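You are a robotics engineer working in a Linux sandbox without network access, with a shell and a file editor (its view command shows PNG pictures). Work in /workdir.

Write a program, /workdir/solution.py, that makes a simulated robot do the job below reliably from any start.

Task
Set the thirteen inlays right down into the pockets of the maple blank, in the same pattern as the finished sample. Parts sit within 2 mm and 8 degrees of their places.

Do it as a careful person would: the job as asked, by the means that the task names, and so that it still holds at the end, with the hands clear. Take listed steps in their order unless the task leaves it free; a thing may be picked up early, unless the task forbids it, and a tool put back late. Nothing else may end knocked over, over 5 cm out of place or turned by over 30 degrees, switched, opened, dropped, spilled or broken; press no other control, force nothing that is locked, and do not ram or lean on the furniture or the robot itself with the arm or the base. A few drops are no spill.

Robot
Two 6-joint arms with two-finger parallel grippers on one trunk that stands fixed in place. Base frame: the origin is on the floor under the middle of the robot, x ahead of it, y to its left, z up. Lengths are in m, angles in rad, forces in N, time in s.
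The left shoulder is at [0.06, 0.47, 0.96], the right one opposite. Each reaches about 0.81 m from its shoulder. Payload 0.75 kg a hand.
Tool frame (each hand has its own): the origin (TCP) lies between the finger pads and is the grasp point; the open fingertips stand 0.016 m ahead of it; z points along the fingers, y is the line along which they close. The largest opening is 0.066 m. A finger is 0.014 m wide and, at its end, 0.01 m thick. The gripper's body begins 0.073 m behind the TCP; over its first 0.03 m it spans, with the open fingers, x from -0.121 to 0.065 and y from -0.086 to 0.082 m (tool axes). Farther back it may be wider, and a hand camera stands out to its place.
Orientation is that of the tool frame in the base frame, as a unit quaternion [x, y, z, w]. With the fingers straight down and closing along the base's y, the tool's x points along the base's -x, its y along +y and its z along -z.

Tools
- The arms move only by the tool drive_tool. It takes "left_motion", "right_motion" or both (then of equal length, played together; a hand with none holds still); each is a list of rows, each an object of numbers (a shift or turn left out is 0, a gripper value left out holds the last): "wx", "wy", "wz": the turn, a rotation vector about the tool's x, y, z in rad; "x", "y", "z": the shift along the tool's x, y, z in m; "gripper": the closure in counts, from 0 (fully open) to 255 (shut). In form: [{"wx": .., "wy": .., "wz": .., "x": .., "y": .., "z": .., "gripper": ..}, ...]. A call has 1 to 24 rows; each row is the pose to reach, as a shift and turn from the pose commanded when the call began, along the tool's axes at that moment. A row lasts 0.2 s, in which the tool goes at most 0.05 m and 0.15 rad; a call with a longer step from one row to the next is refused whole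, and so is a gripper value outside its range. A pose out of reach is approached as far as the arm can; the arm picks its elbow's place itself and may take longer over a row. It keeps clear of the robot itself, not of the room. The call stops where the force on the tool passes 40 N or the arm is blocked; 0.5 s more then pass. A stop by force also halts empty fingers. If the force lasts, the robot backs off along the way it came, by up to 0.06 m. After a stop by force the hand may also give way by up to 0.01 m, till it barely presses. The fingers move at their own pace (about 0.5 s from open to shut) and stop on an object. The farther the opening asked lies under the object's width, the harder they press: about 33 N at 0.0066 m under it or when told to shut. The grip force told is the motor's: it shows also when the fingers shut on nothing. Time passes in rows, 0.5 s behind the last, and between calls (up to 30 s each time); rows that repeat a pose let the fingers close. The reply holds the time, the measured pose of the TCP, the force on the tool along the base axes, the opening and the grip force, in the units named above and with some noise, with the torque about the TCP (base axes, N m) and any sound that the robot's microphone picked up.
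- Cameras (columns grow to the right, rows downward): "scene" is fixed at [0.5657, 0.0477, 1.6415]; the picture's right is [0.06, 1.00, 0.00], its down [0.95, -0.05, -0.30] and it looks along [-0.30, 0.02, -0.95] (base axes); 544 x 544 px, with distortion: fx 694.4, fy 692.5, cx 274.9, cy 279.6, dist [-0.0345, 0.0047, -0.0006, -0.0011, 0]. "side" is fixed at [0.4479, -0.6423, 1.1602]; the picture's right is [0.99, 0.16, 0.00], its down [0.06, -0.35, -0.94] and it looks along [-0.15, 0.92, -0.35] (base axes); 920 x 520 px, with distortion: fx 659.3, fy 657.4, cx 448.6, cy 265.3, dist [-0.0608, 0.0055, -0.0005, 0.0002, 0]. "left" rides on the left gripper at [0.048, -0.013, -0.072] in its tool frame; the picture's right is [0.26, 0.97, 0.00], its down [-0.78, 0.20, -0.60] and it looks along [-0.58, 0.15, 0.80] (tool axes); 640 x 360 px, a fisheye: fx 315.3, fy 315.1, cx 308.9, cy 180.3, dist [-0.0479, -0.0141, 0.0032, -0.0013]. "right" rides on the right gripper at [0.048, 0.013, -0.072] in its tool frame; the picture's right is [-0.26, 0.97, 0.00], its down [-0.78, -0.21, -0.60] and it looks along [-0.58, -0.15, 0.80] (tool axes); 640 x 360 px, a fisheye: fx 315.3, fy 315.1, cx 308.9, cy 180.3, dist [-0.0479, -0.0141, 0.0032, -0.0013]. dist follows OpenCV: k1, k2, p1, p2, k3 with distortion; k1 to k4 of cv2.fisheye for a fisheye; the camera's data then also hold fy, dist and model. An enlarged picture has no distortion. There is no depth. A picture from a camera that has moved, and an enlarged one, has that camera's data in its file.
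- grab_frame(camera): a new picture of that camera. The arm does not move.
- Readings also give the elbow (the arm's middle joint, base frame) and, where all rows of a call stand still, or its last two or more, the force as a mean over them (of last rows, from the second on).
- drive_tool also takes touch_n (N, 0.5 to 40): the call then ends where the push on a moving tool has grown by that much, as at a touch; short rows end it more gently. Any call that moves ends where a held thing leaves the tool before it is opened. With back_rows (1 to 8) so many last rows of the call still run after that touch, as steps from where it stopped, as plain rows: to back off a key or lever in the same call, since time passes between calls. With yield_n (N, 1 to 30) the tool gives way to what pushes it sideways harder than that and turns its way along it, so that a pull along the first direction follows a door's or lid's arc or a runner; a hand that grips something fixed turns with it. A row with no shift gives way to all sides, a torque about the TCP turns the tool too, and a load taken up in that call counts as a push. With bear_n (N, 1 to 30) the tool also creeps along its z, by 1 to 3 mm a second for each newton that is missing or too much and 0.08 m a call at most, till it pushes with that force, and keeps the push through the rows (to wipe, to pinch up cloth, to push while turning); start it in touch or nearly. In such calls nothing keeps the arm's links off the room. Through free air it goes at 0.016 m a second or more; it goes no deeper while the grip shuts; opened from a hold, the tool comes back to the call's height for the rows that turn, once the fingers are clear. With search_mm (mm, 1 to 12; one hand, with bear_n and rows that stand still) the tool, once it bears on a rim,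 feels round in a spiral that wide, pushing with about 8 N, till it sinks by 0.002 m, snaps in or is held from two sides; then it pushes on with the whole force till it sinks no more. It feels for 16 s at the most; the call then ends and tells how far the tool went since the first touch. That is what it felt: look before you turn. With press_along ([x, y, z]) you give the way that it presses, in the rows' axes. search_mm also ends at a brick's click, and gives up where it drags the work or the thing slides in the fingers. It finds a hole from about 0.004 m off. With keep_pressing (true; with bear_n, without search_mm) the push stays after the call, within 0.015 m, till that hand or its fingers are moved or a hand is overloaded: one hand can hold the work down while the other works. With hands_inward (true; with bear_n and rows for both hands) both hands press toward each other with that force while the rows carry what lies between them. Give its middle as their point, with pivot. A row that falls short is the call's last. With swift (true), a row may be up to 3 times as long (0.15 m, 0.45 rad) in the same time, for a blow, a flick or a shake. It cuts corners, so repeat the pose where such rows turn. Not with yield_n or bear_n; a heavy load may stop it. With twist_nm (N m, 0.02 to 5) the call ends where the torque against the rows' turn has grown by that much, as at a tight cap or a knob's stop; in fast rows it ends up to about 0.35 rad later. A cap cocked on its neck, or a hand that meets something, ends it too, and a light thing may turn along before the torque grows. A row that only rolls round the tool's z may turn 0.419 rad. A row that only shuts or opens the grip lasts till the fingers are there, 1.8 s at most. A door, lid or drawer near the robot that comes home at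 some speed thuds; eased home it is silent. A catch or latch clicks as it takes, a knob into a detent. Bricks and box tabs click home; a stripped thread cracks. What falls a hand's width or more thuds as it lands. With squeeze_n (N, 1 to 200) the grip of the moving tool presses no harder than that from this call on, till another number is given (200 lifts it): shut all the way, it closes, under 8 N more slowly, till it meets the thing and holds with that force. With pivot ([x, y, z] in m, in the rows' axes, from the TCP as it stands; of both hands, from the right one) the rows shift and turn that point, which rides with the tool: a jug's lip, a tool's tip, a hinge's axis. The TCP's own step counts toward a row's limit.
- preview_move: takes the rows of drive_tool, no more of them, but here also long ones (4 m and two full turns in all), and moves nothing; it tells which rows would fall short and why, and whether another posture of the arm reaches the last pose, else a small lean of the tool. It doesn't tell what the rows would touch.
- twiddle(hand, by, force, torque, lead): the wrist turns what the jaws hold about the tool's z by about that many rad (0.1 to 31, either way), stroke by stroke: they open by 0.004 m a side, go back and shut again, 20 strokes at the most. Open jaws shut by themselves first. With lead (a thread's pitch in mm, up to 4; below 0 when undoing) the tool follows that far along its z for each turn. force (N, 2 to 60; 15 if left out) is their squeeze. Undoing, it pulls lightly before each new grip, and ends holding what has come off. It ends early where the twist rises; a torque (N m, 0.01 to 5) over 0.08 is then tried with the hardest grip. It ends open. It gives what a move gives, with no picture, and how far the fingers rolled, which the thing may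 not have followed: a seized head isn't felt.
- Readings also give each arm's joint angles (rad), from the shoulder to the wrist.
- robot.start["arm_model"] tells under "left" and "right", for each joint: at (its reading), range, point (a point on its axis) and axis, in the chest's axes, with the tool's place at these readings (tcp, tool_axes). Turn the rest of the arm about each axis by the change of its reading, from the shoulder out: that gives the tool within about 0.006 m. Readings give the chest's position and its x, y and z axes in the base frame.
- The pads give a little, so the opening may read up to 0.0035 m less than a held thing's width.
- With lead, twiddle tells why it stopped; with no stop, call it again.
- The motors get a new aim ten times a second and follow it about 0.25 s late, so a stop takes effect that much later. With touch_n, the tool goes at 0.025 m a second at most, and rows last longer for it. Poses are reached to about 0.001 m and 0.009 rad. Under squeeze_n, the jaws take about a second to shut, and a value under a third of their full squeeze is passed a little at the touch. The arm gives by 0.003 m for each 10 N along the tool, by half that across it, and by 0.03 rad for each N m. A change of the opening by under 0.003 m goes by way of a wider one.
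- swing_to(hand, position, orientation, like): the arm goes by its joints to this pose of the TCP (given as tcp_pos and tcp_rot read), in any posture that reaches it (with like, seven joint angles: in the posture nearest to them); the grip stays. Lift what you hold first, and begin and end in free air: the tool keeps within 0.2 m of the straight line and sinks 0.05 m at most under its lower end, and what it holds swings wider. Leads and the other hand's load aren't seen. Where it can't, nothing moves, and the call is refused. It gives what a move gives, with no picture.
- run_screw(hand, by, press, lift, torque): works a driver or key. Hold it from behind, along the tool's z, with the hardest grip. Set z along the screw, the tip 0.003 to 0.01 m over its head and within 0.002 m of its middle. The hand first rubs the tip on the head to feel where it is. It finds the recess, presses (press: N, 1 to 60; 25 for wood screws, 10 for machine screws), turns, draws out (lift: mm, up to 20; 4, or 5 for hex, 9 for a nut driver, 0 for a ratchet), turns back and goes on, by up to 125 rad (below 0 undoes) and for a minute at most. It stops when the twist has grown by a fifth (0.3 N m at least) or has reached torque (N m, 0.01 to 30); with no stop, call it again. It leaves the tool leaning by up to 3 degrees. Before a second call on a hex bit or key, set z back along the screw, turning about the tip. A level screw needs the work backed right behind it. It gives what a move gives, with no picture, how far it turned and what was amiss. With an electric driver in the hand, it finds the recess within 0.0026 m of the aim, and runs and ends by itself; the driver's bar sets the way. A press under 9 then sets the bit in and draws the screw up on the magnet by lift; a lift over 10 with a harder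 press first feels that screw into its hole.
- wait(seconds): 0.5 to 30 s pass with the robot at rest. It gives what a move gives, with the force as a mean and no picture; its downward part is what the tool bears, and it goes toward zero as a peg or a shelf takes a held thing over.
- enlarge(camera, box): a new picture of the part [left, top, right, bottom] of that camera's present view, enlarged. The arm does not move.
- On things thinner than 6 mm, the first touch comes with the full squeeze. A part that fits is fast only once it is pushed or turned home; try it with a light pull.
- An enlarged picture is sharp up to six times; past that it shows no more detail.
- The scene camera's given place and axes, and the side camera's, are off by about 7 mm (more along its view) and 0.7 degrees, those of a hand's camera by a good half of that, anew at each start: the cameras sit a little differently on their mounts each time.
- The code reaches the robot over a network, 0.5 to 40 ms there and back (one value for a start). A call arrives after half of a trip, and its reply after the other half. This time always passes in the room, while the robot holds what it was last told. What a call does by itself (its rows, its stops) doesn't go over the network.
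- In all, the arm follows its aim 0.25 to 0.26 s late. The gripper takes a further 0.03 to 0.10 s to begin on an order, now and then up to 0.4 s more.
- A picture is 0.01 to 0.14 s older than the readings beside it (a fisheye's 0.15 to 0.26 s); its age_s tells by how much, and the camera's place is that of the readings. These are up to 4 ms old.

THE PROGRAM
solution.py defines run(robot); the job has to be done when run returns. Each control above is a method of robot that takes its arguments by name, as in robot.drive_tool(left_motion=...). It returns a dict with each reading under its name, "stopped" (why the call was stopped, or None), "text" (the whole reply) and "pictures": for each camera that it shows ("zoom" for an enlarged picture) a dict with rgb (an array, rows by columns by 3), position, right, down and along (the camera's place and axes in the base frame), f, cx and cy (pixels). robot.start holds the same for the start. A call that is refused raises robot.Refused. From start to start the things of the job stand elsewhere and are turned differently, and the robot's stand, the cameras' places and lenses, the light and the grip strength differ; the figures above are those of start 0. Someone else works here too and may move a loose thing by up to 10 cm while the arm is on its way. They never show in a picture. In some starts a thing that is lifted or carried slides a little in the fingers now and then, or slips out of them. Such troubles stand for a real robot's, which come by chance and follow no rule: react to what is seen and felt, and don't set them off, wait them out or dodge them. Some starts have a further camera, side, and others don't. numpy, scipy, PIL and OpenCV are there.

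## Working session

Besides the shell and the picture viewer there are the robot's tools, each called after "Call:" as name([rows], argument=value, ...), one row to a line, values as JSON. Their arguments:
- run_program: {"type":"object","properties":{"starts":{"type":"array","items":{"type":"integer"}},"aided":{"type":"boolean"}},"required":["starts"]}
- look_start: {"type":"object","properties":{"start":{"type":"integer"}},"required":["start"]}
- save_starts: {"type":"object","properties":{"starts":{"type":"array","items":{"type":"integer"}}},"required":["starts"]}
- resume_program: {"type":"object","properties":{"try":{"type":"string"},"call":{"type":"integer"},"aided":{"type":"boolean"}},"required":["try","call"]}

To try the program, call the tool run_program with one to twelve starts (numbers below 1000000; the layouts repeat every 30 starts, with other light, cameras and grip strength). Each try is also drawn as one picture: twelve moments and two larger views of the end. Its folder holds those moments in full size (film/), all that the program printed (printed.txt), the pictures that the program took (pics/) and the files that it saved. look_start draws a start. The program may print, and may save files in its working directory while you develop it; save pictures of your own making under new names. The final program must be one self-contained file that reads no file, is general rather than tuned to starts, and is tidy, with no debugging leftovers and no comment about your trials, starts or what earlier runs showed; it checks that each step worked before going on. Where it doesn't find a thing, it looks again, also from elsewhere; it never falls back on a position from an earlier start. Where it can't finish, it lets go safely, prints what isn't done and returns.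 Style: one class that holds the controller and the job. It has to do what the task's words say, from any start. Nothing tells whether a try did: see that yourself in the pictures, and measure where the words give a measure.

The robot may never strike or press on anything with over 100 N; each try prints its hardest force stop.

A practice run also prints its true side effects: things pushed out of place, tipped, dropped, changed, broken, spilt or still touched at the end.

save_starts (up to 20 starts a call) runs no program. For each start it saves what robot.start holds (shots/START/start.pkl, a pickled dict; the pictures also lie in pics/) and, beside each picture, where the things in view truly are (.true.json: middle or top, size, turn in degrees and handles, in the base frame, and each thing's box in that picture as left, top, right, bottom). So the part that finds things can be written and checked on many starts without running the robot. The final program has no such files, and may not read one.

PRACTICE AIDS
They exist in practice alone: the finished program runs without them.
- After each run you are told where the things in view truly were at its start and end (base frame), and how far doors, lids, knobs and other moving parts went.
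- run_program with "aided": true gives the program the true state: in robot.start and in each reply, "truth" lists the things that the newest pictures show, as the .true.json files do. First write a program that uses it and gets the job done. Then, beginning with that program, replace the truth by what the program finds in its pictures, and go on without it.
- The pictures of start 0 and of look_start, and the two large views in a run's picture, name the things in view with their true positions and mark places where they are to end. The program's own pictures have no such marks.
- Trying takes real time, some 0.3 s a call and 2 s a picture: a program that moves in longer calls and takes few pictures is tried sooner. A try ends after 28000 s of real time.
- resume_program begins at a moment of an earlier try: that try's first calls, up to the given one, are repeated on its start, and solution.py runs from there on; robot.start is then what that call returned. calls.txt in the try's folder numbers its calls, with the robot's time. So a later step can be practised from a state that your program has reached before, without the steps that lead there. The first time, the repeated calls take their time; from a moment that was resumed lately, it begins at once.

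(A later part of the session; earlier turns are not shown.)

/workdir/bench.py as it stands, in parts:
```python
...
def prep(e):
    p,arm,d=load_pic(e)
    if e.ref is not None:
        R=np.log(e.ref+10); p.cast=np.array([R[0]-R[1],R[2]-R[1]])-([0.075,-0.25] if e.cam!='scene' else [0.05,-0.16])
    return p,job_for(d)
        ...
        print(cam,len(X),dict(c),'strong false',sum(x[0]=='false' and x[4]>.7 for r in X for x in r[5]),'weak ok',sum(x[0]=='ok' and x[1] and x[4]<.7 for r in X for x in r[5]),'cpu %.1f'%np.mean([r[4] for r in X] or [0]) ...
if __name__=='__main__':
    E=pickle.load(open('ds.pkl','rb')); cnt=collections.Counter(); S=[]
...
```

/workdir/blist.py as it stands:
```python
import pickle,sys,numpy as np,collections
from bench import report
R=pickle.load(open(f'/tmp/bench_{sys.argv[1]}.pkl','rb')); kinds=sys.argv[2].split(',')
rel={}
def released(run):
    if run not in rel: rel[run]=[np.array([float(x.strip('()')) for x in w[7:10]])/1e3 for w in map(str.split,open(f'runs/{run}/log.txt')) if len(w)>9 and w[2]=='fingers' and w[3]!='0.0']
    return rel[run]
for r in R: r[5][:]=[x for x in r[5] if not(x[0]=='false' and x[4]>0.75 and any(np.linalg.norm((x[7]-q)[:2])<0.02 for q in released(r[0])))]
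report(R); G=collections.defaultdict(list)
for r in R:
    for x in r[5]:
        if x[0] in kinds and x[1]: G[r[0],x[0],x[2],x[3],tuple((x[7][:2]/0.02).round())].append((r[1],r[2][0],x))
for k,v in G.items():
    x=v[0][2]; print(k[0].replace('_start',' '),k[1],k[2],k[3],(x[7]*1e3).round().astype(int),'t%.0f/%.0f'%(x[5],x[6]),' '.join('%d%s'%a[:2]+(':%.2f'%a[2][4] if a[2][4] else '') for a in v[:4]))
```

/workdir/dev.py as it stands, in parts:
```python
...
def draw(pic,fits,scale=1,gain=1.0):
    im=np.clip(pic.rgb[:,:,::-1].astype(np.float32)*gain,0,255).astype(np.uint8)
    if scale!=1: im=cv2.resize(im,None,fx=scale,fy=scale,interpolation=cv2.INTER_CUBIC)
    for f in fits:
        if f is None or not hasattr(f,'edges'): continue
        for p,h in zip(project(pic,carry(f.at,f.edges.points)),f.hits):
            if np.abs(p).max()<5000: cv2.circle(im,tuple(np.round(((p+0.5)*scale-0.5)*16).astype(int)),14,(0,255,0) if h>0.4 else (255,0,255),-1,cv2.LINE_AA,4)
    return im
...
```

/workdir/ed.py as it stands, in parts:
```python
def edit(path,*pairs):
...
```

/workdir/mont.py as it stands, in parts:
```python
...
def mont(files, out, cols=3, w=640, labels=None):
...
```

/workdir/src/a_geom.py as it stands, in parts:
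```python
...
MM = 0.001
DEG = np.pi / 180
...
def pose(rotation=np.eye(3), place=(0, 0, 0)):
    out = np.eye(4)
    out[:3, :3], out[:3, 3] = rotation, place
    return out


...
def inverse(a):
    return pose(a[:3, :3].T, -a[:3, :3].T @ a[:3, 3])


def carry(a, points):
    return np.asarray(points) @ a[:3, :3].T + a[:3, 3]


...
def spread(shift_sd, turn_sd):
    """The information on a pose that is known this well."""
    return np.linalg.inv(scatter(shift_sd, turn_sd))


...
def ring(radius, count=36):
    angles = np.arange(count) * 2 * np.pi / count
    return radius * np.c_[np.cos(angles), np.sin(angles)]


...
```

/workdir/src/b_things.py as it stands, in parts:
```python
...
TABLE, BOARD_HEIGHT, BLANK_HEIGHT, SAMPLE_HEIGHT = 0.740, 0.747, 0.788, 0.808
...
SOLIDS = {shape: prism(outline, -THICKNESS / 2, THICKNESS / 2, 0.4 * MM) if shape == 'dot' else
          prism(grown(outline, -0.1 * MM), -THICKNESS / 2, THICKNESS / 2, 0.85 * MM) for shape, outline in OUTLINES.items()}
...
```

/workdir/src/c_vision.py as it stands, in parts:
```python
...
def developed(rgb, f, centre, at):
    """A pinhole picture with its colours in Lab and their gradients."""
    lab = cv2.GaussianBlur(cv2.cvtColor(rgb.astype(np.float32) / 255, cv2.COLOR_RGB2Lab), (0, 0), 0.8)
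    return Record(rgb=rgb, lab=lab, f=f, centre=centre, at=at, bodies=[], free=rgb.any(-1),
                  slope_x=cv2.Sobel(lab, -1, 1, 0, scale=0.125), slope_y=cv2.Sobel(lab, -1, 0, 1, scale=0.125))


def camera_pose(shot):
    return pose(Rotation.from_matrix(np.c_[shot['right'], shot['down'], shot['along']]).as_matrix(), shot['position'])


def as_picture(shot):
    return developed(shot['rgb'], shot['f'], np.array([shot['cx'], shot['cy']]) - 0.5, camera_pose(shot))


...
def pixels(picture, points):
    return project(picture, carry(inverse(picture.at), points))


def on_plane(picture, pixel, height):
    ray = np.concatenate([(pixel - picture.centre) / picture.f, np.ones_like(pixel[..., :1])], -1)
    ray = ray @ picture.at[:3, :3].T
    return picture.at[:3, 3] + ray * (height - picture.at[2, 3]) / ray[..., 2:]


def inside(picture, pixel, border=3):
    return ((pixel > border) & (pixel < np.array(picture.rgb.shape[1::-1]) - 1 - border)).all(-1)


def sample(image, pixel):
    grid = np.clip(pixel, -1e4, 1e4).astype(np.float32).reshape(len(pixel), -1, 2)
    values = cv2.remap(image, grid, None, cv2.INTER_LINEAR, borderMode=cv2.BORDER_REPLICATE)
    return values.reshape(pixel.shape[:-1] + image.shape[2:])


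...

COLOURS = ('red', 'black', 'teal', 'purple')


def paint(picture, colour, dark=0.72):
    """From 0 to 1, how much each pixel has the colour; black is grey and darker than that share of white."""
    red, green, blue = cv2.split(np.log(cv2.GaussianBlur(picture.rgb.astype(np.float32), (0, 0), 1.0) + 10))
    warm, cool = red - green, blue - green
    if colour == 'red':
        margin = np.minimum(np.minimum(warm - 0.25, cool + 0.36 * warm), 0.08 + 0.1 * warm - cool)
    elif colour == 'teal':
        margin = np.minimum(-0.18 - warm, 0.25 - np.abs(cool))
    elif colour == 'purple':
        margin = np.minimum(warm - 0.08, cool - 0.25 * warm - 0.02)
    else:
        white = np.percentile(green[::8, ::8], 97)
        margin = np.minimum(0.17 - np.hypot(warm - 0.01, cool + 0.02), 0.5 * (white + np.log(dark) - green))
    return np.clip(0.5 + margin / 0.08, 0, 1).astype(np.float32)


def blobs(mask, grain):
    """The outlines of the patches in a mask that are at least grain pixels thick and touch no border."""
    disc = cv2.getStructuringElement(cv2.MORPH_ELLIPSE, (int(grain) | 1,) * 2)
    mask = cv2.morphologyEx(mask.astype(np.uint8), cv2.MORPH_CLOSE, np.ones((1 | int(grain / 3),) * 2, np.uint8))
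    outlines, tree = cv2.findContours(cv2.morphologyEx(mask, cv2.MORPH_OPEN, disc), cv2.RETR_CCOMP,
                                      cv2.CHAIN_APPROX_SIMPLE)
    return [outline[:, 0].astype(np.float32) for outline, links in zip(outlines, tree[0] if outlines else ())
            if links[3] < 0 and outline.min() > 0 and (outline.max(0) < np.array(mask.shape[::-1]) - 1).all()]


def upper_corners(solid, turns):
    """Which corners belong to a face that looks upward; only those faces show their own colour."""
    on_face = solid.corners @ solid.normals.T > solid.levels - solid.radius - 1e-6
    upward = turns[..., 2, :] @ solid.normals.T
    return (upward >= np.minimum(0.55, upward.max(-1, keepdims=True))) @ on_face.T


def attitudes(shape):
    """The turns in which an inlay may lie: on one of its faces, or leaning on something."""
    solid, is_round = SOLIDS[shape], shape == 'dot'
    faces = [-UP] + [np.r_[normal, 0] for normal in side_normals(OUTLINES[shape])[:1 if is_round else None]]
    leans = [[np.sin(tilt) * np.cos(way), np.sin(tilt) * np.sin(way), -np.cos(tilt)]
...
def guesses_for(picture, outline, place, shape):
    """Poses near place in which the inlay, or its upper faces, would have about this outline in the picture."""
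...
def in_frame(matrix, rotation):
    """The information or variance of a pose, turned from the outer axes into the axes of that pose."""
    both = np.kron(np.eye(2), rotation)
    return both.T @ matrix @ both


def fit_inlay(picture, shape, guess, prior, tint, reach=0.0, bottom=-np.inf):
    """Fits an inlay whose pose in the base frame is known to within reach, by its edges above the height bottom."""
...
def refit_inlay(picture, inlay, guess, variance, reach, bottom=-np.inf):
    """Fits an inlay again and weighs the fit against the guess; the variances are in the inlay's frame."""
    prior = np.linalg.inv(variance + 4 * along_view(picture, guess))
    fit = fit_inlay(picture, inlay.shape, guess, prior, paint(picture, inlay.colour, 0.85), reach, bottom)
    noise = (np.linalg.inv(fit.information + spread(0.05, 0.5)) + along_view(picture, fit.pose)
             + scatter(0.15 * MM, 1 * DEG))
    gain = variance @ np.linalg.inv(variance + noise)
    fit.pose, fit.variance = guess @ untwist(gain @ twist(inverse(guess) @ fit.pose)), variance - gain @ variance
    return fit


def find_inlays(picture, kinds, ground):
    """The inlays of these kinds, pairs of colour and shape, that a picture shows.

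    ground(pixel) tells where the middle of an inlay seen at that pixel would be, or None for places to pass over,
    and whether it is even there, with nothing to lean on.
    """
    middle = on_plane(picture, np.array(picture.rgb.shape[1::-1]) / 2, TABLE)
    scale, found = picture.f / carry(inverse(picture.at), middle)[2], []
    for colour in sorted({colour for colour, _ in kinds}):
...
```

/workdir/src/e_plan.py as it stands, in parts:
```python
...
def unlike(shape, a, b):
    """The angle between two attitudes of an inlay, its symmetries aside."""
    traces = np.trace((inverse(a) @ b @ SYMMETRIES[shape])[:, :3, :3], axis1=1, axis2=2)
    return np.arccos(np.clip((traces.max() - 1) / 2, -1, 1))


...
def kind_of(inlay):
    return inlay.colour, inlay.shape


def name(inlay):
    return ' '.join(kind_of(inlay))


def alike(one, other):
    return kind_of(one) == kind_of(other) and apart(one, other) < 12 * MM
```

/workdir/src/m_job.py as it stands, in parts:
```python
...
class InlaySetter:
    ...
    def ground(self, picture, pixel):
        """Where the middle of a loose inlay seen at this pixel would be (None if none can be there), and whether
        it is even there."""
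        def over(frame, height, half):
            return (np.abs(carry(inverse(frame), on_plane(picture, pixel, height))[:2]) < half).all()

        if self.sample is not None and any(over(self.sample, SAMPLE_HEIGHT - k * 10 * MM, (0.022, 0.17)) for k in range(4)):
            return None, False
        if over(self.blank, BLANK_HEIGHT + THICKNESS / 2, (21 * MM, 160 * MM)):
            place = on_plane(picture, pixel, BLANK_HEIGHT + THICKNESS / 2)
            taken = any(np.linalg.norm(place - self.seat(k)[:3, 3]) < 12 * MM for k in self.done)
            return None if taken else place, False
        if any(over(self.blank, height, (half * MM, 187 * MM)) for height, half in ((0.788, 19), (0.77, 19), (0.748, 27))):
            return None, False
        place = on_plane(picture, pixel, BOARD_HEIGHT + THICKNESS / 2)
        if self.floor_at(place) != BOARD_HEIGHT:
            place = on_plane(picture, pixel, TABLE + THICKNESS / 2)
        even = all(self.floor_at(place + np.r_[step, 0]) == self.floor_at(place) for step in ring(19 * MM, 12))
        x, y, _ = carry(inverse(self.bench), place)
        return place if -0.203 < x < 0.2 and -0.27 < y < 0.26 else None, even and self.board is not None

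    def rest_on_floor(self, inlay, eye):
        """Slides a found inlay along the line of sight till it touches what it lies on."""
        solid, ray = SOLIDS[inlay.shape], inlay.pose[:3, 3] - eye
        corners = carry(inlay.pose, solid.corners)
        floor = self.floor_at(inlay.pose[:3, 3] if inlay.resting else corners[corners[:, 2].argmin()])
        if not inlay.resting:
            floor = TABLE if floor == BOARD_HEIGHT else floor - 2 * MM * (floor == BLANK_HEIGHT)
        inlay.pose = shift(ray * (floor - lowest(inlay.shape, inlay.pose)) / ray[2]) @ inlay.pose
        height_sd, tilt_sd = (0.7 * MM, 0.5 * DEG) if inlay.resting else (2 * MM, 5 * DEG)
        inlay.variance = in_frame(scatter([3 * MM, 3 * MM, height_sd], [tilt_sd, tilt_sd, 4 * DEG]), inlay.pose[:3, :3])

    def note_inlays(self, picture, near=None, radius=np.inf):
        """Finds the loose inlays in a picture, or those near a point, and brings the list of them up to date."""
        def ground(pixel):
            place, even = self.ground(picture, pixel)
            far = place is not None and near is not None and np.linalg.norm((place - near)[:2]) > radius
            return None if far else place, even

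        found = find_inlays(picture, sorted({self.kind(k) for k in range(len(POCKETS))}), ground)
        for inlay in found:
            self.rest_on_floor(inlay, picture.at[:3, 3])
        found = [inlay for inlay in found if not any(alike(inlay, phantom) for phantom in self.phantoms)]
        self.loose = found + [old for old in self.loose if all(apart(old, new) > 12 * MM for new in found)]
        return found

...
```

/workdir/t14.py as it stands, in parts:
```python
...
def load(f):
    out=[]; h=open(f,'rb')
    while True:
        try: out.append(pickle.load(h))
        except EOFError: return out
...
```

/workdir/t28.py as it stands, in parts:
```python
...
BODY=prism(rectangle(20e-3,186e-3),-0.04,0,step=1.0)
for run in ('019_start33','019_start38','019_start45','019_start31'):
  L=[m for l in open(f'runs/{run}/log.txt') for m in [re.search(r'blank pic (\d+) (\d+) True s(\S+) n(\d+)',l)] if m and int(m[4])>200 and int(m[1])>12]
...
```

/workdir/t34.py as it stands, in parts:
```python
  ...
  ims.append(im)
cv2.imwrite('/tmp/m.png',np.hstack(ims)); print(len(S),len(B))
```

```bash
cd /workdir && cp -r src src_old2 && cat > /tmp/e.py <<'E'
from ed import edit
edit('src/c_vision.py',
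"""    return Record(rgb=rgb, lab=lab, f=f, centre=centre, at=at, bodies=[], free=rgb.any(-1),
""","""    return Record(rgb=rgb, lab=lab, f=f, centre=centre, at=at, bodies=[], free=rgb.any(-1), cast=np.zeros(2),
""",
("COLOURS = ('red', 'black', 'teal', 'purple')","def upper_corners"),
'''COLOURS = ('red', 'black', 'teal', 'purple')
HUES = {'red': (-4 * DEG, 19 * DEG), 'purple': (42 * DEG, 25 * DEG), 'teal': (180 * DEG, 30 * DEG)}  # middle, half width
GREY, MAPLE, MAPLE_FROM_ABOVE = np.array([[0.02, -0.04], [0.075, -0.25], [0.05, -0.16]])
BARE_WOOD = np.array([(x, y, 0) for x in (-15, 15) for y in range(-150, 151, 10)]) * MM


def tones(picture):
    """For each pixel, its red and its blue over its green (as logarithms), and its brightness as a share of white."""
    rgb = cv2.GaussianBlur(picture.rgb.astype(np.float32), (0, 0), 1.0) + 10
    light = rgb.max(-1)
    return np.log(rgb[..., ::2] / rgb[..., 1:2]), light / np.percentile(light[::8, ::8], 97)


def wood_tones(picture, blank):
    """The tones that a picture shows of the blank's top face."""
    spots = pixels(picture, carry(blank, BARE_WOOD))
    shown = inside(picture, spots) & (sample(picture.free.astype(np.float32), spots) > 0.9)
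    return sample(tones(picture)[0], spots)[shown]


def paint(picture, colour, dark=0.85):
    """From 0 to 1, how much each pixel has the colour, glare or not; black is grey and darker than that share."""
    chroma, light = tones(picture)
    warm, cool = np.moveaxis(chroma - picture.cast - GREY, -1, 0)
    if colour == 'black':
        margin = np.minimum(0.14 - np.hypot(warm - 0.02, cool + 0.02), 0.5 * np.log(dark / light))
    else:
        hue, breadth = HUES[colour]
        along, across = warm * np.cos(hue) + cool * np.sin(hue), cool * np.cos(hue) - warm * np.sin(hue)
        margin = np.minimum(along - 0.08, along * np.tan(breadth) - np.abs(across))
    return np.clip(0.5 + margin / 0.05, 0, 1).astype(np.float32)


def blobs(picture, colour, grain):
    """The sharp outlines of the patches of a colour that are at least grain pixels thick and touch no border.

    They are sought at several levels of brightness, to part a thing from its shadow, its mirror image and the ground.
    """
    coloured, light, found = (paint(picture, colour) > 0.5) & picture.free, tones(picture)[1], []
    disc, speck = (cv2.getStructuringElement(cv2.MORPH_ELLIPSE, (int(size) | 1,) * 2) for size in (grain, grain / 3))
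    sharp = cv2.dilate(np.linalg.norm(np.dstack([picture.slope_x, picture.slope_y]), axis=-1), speck) > 1
    for level in (0.85, 0.72, 0.5, 0.33) if colour == 'black' else (0, 0.4, 0.52, 0.64, 0.76, 0.88):
        mask = (coloured & (light < level if colour == 'black' else light > level)).astype(np.uint8)
        mask = cv2.morphologyEx(cv2.morphologyEx(mask, cv2.MORPH_CLOSE, speck), cv2.MORPH_OPEN, disc)
        outlines, tree = cv2.findContours(mask, cv2.RETR_CCOMP, cv2.CHAIN_APPROX_NONE)
        for outline, links in zip(outlines, tree[0] if outlines else ()):
            x, y = outline[:, 0].T
            extent = (outline[:, 0] @ ring(1, 8).T).max(0)
            if (links[3] < 0 and inside(picture, outline, 0).all() and sharp[y, x].mean() > 0.6
                    and all(np.abs(extent - other).max() > grain / 3 for other, _ in found)):
                found.append((extent, outline[:, 0].astype(np.float32)))
    return [outline for _, outline in found]


''',
"paint(picture, inlay.colour, 0.85)","paint(picture, inlay.colour)",
("def find_inlays(picture, kinds, ground):",None),
'''def silhouette(picture, inlay):
    return cv2.convexHull(pixels(picture, carry(inlay.pose, SOLIDS[inlay.shape].corners)).astype(np.float32))


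def overlap(one, other):
    return cv2.intersectConvexConvex(one, other)[0] / min(cv2.contourArea(one), cv2.contourArea(other))


def find_inlays(picture, kinds, ground):
    """The inlays of these kinds, pairs of colour and shape, that a picture shows.

    ground(pixel) tells where the middle of an inlay seen at that pixel would be, or None for places to pass over,
    and whether it is even there, with nothing to lean on.
    """
    middle = on_plane(picture, np.array(picture.rgb.shape[1::-1]) / 2, TABLE)
    scale, found = picture.f / carry(inverse(picture.at), middle)[2], []
    for colour in sorted({colour for colour, _ in kinds}):
        tint = paint(picture, colour)
        for outline in blobs(picture, colour, 3 * MM * scale):
            place, even = ground((outline.min(0) + outline.max(0)) / 2)
            if place is None:
                continue
            size = np.sqrt(cv2.contourArea(outline)) * carry(inverse(picture.at), place)[2] / picture.f
            guesses = [guess for kind, shape in kinds if kind == colour and 6.5 * MM < size < 40 * MM
                       for guess in guesses_for(picture, outline, place, shape)]
            guesses.sort(key=lambda guess: guess.cost + 0.5 * MM * (even and not guess.resting))
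            for guess in guesses[:12]:
                if guess.cost < min(2 * guesses[0].cost + 0.6 * MM, 2 * MM):
                    tilt = 0.3 * DEG if guess.resting else 10 * DEG
                    prior = spread([20 * MM, 20 * MM, 3 * MM], [tilt, tilt, 10 * DEG])
                    fit = fit_inlay(picture, guess.shape, guess.at, in_frame(prior, guess.at[:3, :3]), tint)
                    fit.merit += (0.3 if even else 0.06) * fit.count * guess.resting
                    if fit.support > 0.5 and fit.coloured > 0.5:
                        found.append(Record(**vars(fit), colour=colour, shape=guess.shape, resting=guess.resting))
    best = []
    for inlay in sorted(found, key=lambda inlay: -inlay.merit):
        if all(overlap(silhouette(picture, inlay), silhouette(picture, other)) < 0.4 for other in best):
            best.append(inlay)
    return best
''')
E
cat ed.py; PYTHONPATH=. python3 /tmp/e.py
```

```text
def edit(path,*pairs):
    s=open('/workdir/'+path).read()
    for a,b in zip(pairs[::2],pairs[1::2]):
        if isinstance(a,tuple):
            i=s.index(a[0]); k=s.index(a[1],i+1) if a[1] else len(s); s=s[:i]+b+s[k:]
        else:
            assert s.count(a)==1,(s.count(a),a); s=s.replace(a,b)
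    open('/workdir/'+path,'w').write(s)
```

```bash
cd /workdir && cat > /tmp/e.py <<'E'
from ed import edit
edit('src/c_vision.py',
('''    """A pinhole picture with its colours in Lab and their gradients."""''',"def camera_pose"),
'''    """A pinhole picture with its colours in Lab and their gradients.

    Its tones are red and blue over green, as logarithms; its light is the brightness as a share of white.
    """
    lab = cv2.GaussianBlur(cv2.cvtColor(rgb.astype(np.float32) / 255, cv2.COLOR_RGB2Lab), (0, 0), 0.8)
    soft = cv2.GaussianBlur(rgb.astype(np.float32), (0, 0), 1.0) + 10
    light = np.maximum.reduce(cv2.split(soft))
    return Record(rgb=rgb, lab=lab, f=f, centre=centre, at=at, bodies=[], free=rgb.any(-1), cast=np.zeros(2),
                  tones=np.log(soft[..., ::2] / soft[..., 1:2]), light=light / np.percentile(light[::8, ::8], 97),
                  slope_x=cv2.Sobel(lab, -1, 1, 0, scale=0.125), slope_y=cv2.Sobel(lab, -1, 0, 1, scale=0.125))


''',
("def tones(picture):","def wood_tones"),"",
"sample(tones(picture)[0], spots)[shown]","sample(picture.tones, spots)[shown]",
"""    chroma, light = tones(picture)
    warm, cool = np.moveaxis(chroma - picture.cast - GREY, -1, 0)
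""","""    warm, cool = cv2.split(picture.tones - np.float32(picture.cast + GREY))
""",
"np.log(dark / light)","np.log(dark / picture.light)",
"picture.free, tones(picture)[1], []","picture.free, picture.light, []")
edit('src/m_job.py',
"""        return place if -0.203 < x < 0.2 and -0.27 < y < 0.26 else None, even and self.board is not None
""","""        return place if -0.21 < x < 0.2 and -0.29 < y < 0.31 else None, even and self.board is not None
""",
'''        """Slides a found inlay along the line of sight till it touches what it lies on."""''',
'''        """Slides a found inlay along the line of sight till it touches what it lies on; returns whether it can."""''',
"""[tilt_sd, tilt_sd, 4 * DEG]), inlay.pose[:3, :3])
""","""[tilt_sd, tilt_sd, 4 * DEG]), inlay.pose[:3, :3])
        x, y, z = carry(inverse(self.blank), inlay.pose[:3, 3])
        on_blank = abs(y) < 188 * MM and abs(x) < (28.5 * MM if z < -35 * MM else 21 * MM)
        return on_blank == (floor > BOARD_HEIGHT)
""",
"""        for inlay in found:
            self.rest_on_floor(inlay, picture.at[:3, 3])
        found = [inlay for inlay in found if not any(alike(inlay, phantom) for phantom in self.phantoms)]
""","""        found = [inlay for inlay in found if self.rest_on_floor(inlay, picture.at[:3, 3])
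                 and not any(alike(inlay, phantom) for phantom in self.phantoms)]
""")
E
PYTHONPATH=. python3 /tmp/e.py && time python3 bench.py a >/dev/null && python3 blist.py a miss,tilt
```

```text
Still running in the background as job /tmp/bash_jobs.1000/852d2e2757d1 (pid 6999).
```

```bash
cat /tmp/bash_jobs.1000/852d2e2757d1/stdout /tmp/bash_jobs.1000/852d2e2757d1/stderr
```

```text
scene 37 {'ok': 369, 'false': 47, 'miss': 16, 'tilt': 13} strong false 19 weak ok 15 cpu 10.4
close 384 {'ok': 289, 'false': 36, 'tilt': 8, 'miss': 19} strong false 19 weak ok 3 cpu 1.8
wide 66 {'ok': 61, 'false': 68, 'miss': 16} strong false 29 weak ok 1 cpu 2.1
014 1 tilt black dot [428  87 753] t90/0 91l:0.50
015 12 miss black bar [ 360 -143  746] t0/0 42s 56s
015 12 tilt black dot [420 -10 753] t18/0 42s:0.73 56s:0.72
017 10 tilt black bar [ 434 -133  750] t43/24 57s:0.79
017 10 tilt teal lozenge [436  28 751] t0/22 103l:0.54
019 31 tilt black dot [428  87 753] t17/0 13s:0.77
019 31 miss black bar [381 236 746] t0/0 93l
019 38 miss black bar [ 438 -241  746] t0/0 13s
019 38 miss black dot [491 -40 753] t0/0 221l 263l
019 45 miss black bar [ 360 -119  753] t0/0 27r 28r 29s
019 45 tilt black bar [329 197 750] t80/21 31l:0.87 33l:0.90
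019 45 miss black dot [334 111 746] t0/90 65l
020 122 tilt teal bar [473 -93 753] t14/0 13s:0.81
020 123 miss black dot [476 -19 753] t0/0 62r 175r 228s
020 124 tilt teal bar [423 -43 753] t18/0 13s:0.81
020 124 miss red arrow [459 204 747] t0/90 150l 151l 152s 154l
020 126 miss black bar [338 220 746] t0/0 13s
020 127 tilt teal bar [ 527 -112  753] t18/0 13s:0.69
020 127 tilt black bar [ 437 -214  746] t14/0 13s:0.76
020 127 miss black dot [445 -69 746] t0/90 13s 20r
020 127 miss black bar [425 175 746] t0/0 20r
020 127 miss purple diamond [418  69 746] t0/0 20r
020 128 miss teal bar [ 539 -169  753] t0/0 38r 39r 40s 118r
020 130 tilt black dot [457  90 753] t18/0 13s:0.70
020 130 tilt black bar [ 434 -133  750] t69/24 78r:0.89
020 134 miss red dot [ 485 -163  746] t0/0 262l 263l
020 135 tilt teal lozenge [352  64 753] t12/0 13s:0.75
020 135 tilt black bar [329 197 750] t62/21 98l:0.81 99l:0.88 100l:0.51
020 140 tilt teal bar [423 -41 753] t17/0 88s:0.80
020 144 miss purple diamond [ 459 -168  753] t0/0 13s 28s
020 144 miss black bar [ 409 -247  746] t0/0 13s 28s 48r
020 144 miss black dot [472  -2 753] t0/0 22r
020 144 miss black bar [424  78 746] t0/0 22r
020 144 miss purple diamond [439  37 748] t0/90 22r
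020 144 miss black dot [ 471 -106  753] t0/0 22r
020 144 miss red arrow [491  98 753] t0/0 22r
020 144 miss red dot [ 530 -168  753] t0/0 86r
020 147 tilt teal bar [ 485 -157  753] t15/0 13s:0.67 144s:0.66
020 147 miss black dot [ 411 -182  746] t0/90 13s 144s 146r
020 147 miss red arrow [477  83 747] t0/90 20r
020 147 miss teal lozenge [381 -91 746] t0/0 144s 166r

real	10m37.323s
user	20m41.345s
sys	0m15.323s
```

```bash
cd /workdir && cat > bview.py <<'E'
# bview.py RUN_S:pic[:x,y] ... -> /tmp/m.png  (detector replay, crop round x,y in mm)
from bench import *
E=pickle.load(open('ds.pkl','rb')); ims=[]
def go(a):
    w=a.split(':'); r=w[0].replace('_','_start'); e=next(e for e in E if e.run==r and e.n==int(w[1])); p,j=prep(e)
    if len(w)>2:
        c=np.r_[np.array(w[2].split(','),float)*MM,.75]; f=j.note_inlays(p,c,0.04); q=pixels(p,c); h=int(0.03*p.f/np.linalg.norm(p.at[:3,3]-c)); s=max(1,round(200/h))
    else: f=j.note_inlays(p); s=1
    p.rgb=(255*(p.rgb/255.)**.7).astype(np.uint8); im=draw(p,f,s)
    if len(w)>2: im=cv2.getRectSubPix(im,(2*h*s,2*h*s),tuple(map(float,q*s)))
    print(a,[(name(x),'%.2f'%x.support,'t%.0f'%np.degrees(np.arccos(min(1,abs(x.pose[2,2]))))) for x in f],'bench',carry(inverse(j.bench),c).round(3) if len(w)>2 else '')
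    return im
with mp.Pool(2) as pool: ims=pool.map(go,sys.argv[1:])
mont(ims,'/tmp/m.png',min(len(ims),5),300 if len(ims)>3 else 600,sys.argv[1:])
E
python3 bview.py 015_12:42:360,-143 015_12:42:420,-10 019_38:13:438,-241 020_126:13:338,220 020_127:13:445,-69 020_144:13:459,-168 020_144:13:409,-247 020_147:13:411,-182 020_147:13:485,-157 020_124:13:423,-43 019_45:33:329,197 020_135:99:329,197 020_130:78:434,-133 020_144:22 020_127:20
```

```text
015_12:42:360,-143 [] bench [-0.195 -0.18  -0.038]
015_12:42:420,-10 [('red dot', '0.82', 't0'), ('black dot', '0.73', 't18')] bench [-0.133 -0.047 -0.038]
020_127:13:445,-69 [('black bar', '0.71', 't87')] bench [-0.157 -0.048 -0.038]
020_144:13:459,-168 [('purple diamond', '0.90', 't0')] bench [-0.152 -0.107 -0.038]
019_45:33:329,197 [('purple diamond', '0.71', 't90'), ('black bar', '0.90', 't57')] bench [-0.179  0.159 -0.038]
020_135:99:329,197 [('purple diamond', '0.76', 't90'), ('black bar', '0.88', 't66')] bench [-0.179  0.16  -0.038]
020_130:78:434,-133 [('black bar', '0.89', 't69')] bench [-0.16  -0.169 -0.038]
020_144:22 [('teal lozenge', '0.97', 't0'), ('black bar', '0.90', 't0'), ('black bar', '0.82', 't0'), ('purple diamond', '0.92', 't0'), ('red arrow', '0.96', 't0'), ('red dot', '0.98', 't0'), ('black dot', '0.97', 't0'), ('purple diamond', '0.79', 't90'), ('black dot', '0.98', 't0'), ('red dot', '0.96', 't0'), ('black bar', '0.83', 't82')] bench 
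019_38:13:438,-241 [('black bar', '0.94', 't0')] bench [-0.172 -0.179 -0.038]
020_126:13:338,220 [] bench [-0.163  0.19  -0.038]
020_144:13:409,-247 [('black bar', '0.87', 't0')] bench [-0.202 -0.186 -0.038]
020_147:13:411,-182 [('black bar', '0.76', 't81')] bench [-0.144 -0.069 -0.038]
020_147:13:485,-157 [('teal bar', '0.67', 't15')] bench [-0.07  -0.044 -0.038]
020_124:13:423,-43 [('teal bar', '0.81', 't18')] bench [-0.079 -0.078 -0.038]
020_127:20 [('teal lozenge', '0.93', 't0'), ('purple diamond', '0.96', 't0'), ('teal bar', '0.94', 't0'), ('black bar', '0.84', 't0'), ('red dot', '0.98', 't0'), ('purple diamond', '0.92', 't0'), ('black dot', '0.97', 't0'), ('black dot', '0.61', 't90'), ('black dot', '0.69', 't65')] bench 
```

View /tmp/m.png

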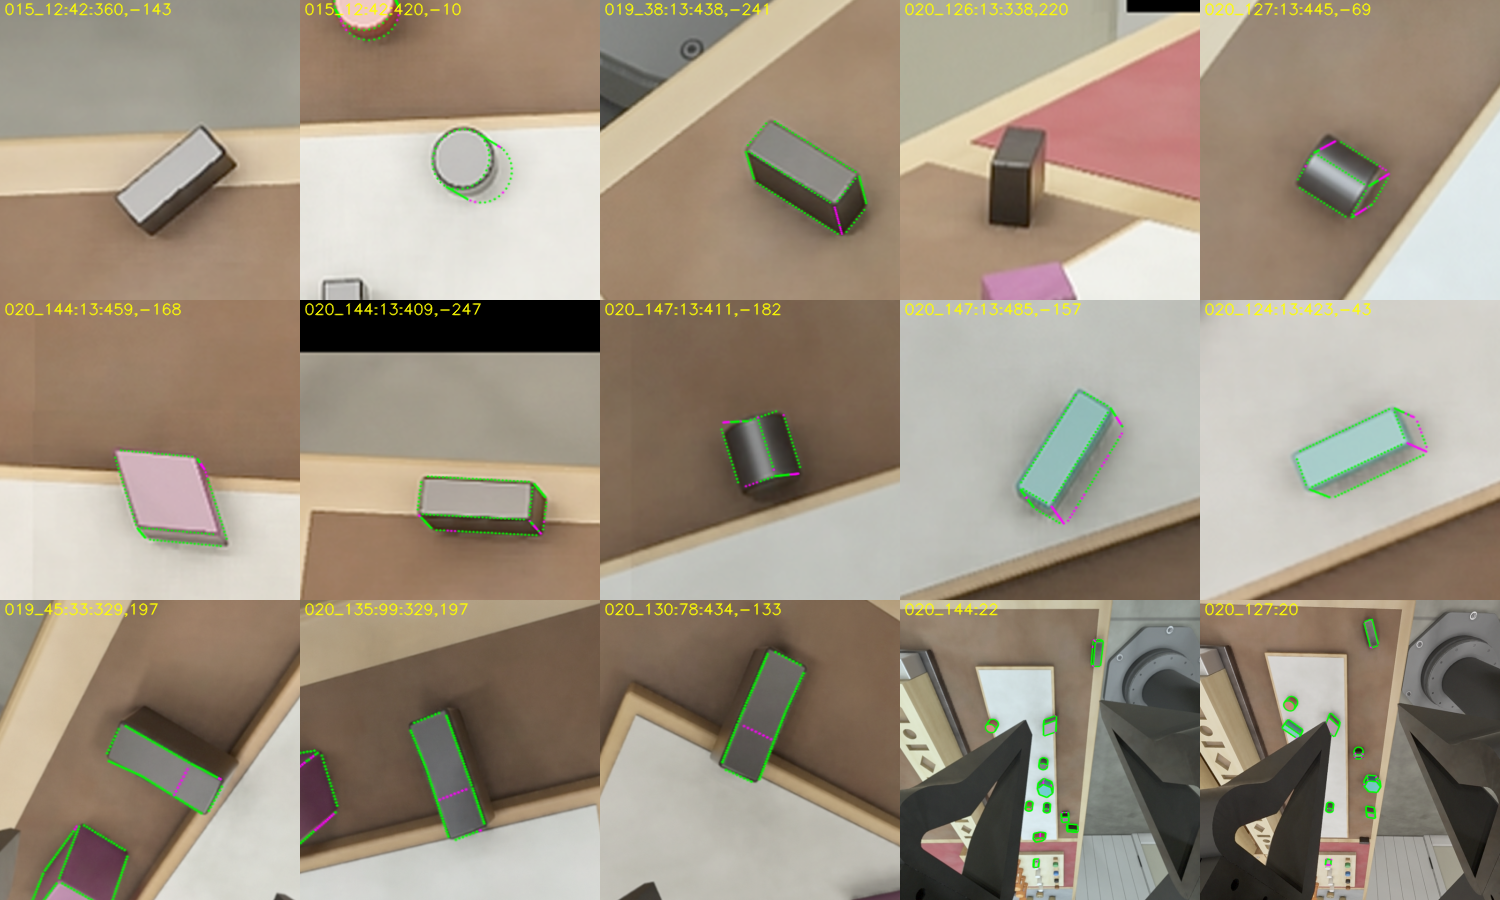

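```bash
cd /workdir && cat > hard.py <<'E'
# hard.py : per-thing benchmark on black or non-flat inlays
from bench import *
BAD={('019_start38',491),('019_start45',360),('020_start123',476),('020_start124',459),('020_start128',539),('020_start147',381),('019_start45',334),('020_start144',530)}
def one(a):
    e,ts=a; p,j=prep(e); out=[]
    for t in ts:
        px=pixels(p,t.c+np.array([[a,b,c] for a in(-.014,0,.014) for b in(-.014,0,.014) for c in(-.005,.007)]))
        if not(inside(p,px,2).all() and sample(p.free.astype(np.float32),px).min()>0.9) or (e.run,round(t.c[0]*1e3)) in BAD: continue
        j.loose=[]; F=[f for f in j.note_inlays(p,t.c,0.022) if np.linalg.norm((f.pose[:3,3]-t.c)[:2])<0.017]
        f=min(F,key=lambda f:np.linalg.norm((f.pose[:3,3]-t.c)[:2])) if F else None; T=lambda f:np.degrees(np.arccos(min(1,abs(f.pose[2,2]))))
        good=lambda f:kind_of(f)==(t.colour,t.shape) and abs(T(f)-min(t.tilt,180-t.tilt))<10
        res='miss' if f is None else 'ok' if good(f) else 'rival' if any(good(r) for r in getattr(f,'rivals',[])) else 'kind' if kind_of(f)!=(t.colour,t.shape) else 'tilt'
        out.append((res,e.run,e.n,e.cam if e.cam=='scene' else 'close' if p.at[2,3]<0.91 else 'wide',t,f and (name(f),T(f),f.support)))
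    return out
if __name__=='__main__':
    E=pickle.load(open('ds.pkl','rb')); S=[]; seen=set()
    for e in E:
        if e.cam=='scene' and e.run in seen: continue
        if e.cam=='scene': seen.add(e.run)
        ts=[t for t in e.truth if t.tilt>5 or t.colour=='black' or 'all' in sys.argv]
        if ts: S.append((e,ts))
    with mp.Pool(2) as pool: R=sum(pool.map(one,S,4),[])
    for cam in('scene','close','wide'): print(cam,dict(collections.Counter(r[0] for r in R if r[3]==cam)))
    for r in R:
        if r[0]!='ok' and (r[3]!='scene' or r[0] in('miss','kind')): t=r[4]; print(r[0],r[3],'%s:%d:%d,%d'%(r[1].replace('start',''),r[2],*(t.c[:2]*1e3).round()),t.colour,t.shape,t.tilt,r[5] and '%s t%.0f s%.2f'%r[5] or '')
E
time python3 hard.py > /tmp/h0.txt; head -3 /tmp/h0.txt
cat > /tmp/e.py <<'E'
from ed import edit
edit('src/c_vision.py',
"""        margin = np.minimum(0.14 - np.hypot(warm - 0.02, cool + 0.02), 0.5 * np.log(dark / picture.light))
""","""        breadth = 0.14 + 2.5 * np.clip(0.3 - picture.light, 0, 0.12)
        margin = np.minimum(breadth - np.hypot(warm - 0.02, cool + 0.02), 0.5 * np.log(dark / picture.light))
""",
("    best = []\n    for inlay in sorted(found",None),
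'''    best = []
    for inlay in sorted(found, key=lambda inlay: -inlay.merit):
        better = [other for other in best if overlap(silhouette(picture, inlay), silhouette(picture, other)) > 0.4]
        if not better:
            inlay.rivals = []
            best.append(inlay)
        elif all(kind_of(other) != kind_of(inlay) or unlike(inlay.shape, inlay.pose, other.pose) > 10 * DEG
                 for other in better[:1] + better[0].rivals):
            better[0].rivals.append(inlay)
    return best
''')
E
PYTHONPATH=. python3 /tmp/e.py; time python3 hard.py
```

```text
scene {'ok': 85, 'miss': 2, 'tilt': 5, 'kind': 2}
close {'ok': 106, 'tilt': 9, 'miss': 1, 'kind': 1}
wide {'ok': 31, 'miss': 1, 'tilt': 1}
scene {'ok': 84, 'kind': 1, 'tilt': 1, 'rival': 8}
close {'ok': 107, 'tilt': 6, 'rival': 4}
wide {'ok': 31, 'tilt': 1, 'miss': 1}
tilt close 014_1:91:428,87 black dot 0 black dot t90 s0.50
kind scene 015_12:42:360,-143 black bar 0 black dot t90 s0.52
tilt close 017_10:103:436,28 teal lozenge 22 teal lozenge t0 s0.54
tilt close 019_31:93:381,236 black bar 0 black bar t55 s0.71
tilt close 019_45:30:329,197 black bar 21 black bar t0 s0.62
rival close 019_45:31:329,197 black bar 21 black bar t34 s0.87
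tilt close 019_45:33:329,197 black bar 21 black bar t0 s0.60
tilt wide 020_127:20:425,175 black bar 0 black bar t90 s0.75
miss wide 020_127:20:445,-69 black dot 90 
rival close 020_127:62:445,-69 black dot 90 black bar t81 s0.77
rival close 020_130:78:434,-133 black bar 24 black bar t51 s0.78
tilt close 020_135:98:329,197 black bar 21 black bar t52 s0.51
rival close 020_135:99:329,197 black bar 21 black bar t34 s0.84
real	3m25.206s
user	6m25.267s
sys	0m16.401s

real	3m40.424s
user	6m56.968s
sys	0m14.703s
```

```bash
cd /workdir && cat > bcand.py <<'E'
# bcand.py RUN_S:pic:x,y ... -> rows: tint+blobs, best three candidates
from bench import *
E=pickle.load(open('ds.pkl','rb'))
def go(a):
    w=a.split(':'); r=w[0].replace('_','_start'); e=next(e for e in E if e.run==r and e.n==int(w[1])); p,j=prep(e)
    c=np.r_[np.array(w[2].split(','),float)*MM,.75]; F=j.note_inlays(p,c,0.022); q=pixels(p,c); h=int(0.022*p.f/np.linalg.norm(p.at[:3,3]-c)); s=max(1,round(150/h))
    f=min(F,key=lambda f:np.linalg.norm((f.pose[:3,3]-c)[:2])) if F else None; col=f.colour if f else 'black'
    crop=lambda im:cv2.getRectSubPix(im,(2*h*s,2*h*s),tuple(map(float,q*s)))
    t=cv2.cvtColor((paint(p,col)*255).astype(np.uint8),cv2.COLOR_GRAY2BGR)
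    for o in blobs(p,col,3*MM*p.f/np.linalg.norm(p.at[:3,3]-c)): cv2.polylines(t,[o.astype(np.int32)],True,(0,0,255))
    p.rgb=(255*(p.rgb/255.)**.6).astype(np.uint8); ims=[crop(draw(p,[],s)),crop(cv2.resize(t,None,fx=s,fy=s))]; lab=[a,'']
    for x in (([f]+f.rivals) if f else [])[:4]: ims.append(crop(draw(p,[x],s))); lab.append('%s t%.0f s%.2f m%.0f e%.0f n%d'%(x.shape,np.degrees(np.arccos(min(1,abs(x.pose[2,2])))),x.support,x.merit,x.evidence,x.count))
    return (ims+[ims[0]*0]*6)[:6],(lab+['']*6)[:6]
with mp.Pool(2) as pool: R=pool.map(go,sys.argv[1:])
mont(sum((r[0] for r in R),[]),'/tmp/m.png',6,280,sum((r[1] for r in R),[]))
E
python3 bcand.py 019_45:30:329,197 019_45:33:329,197 020_130:78:434,-133 020_135:98:329,197 020_127:62:445,-69 017_10:103:436,28
```

```text
(no output)
```

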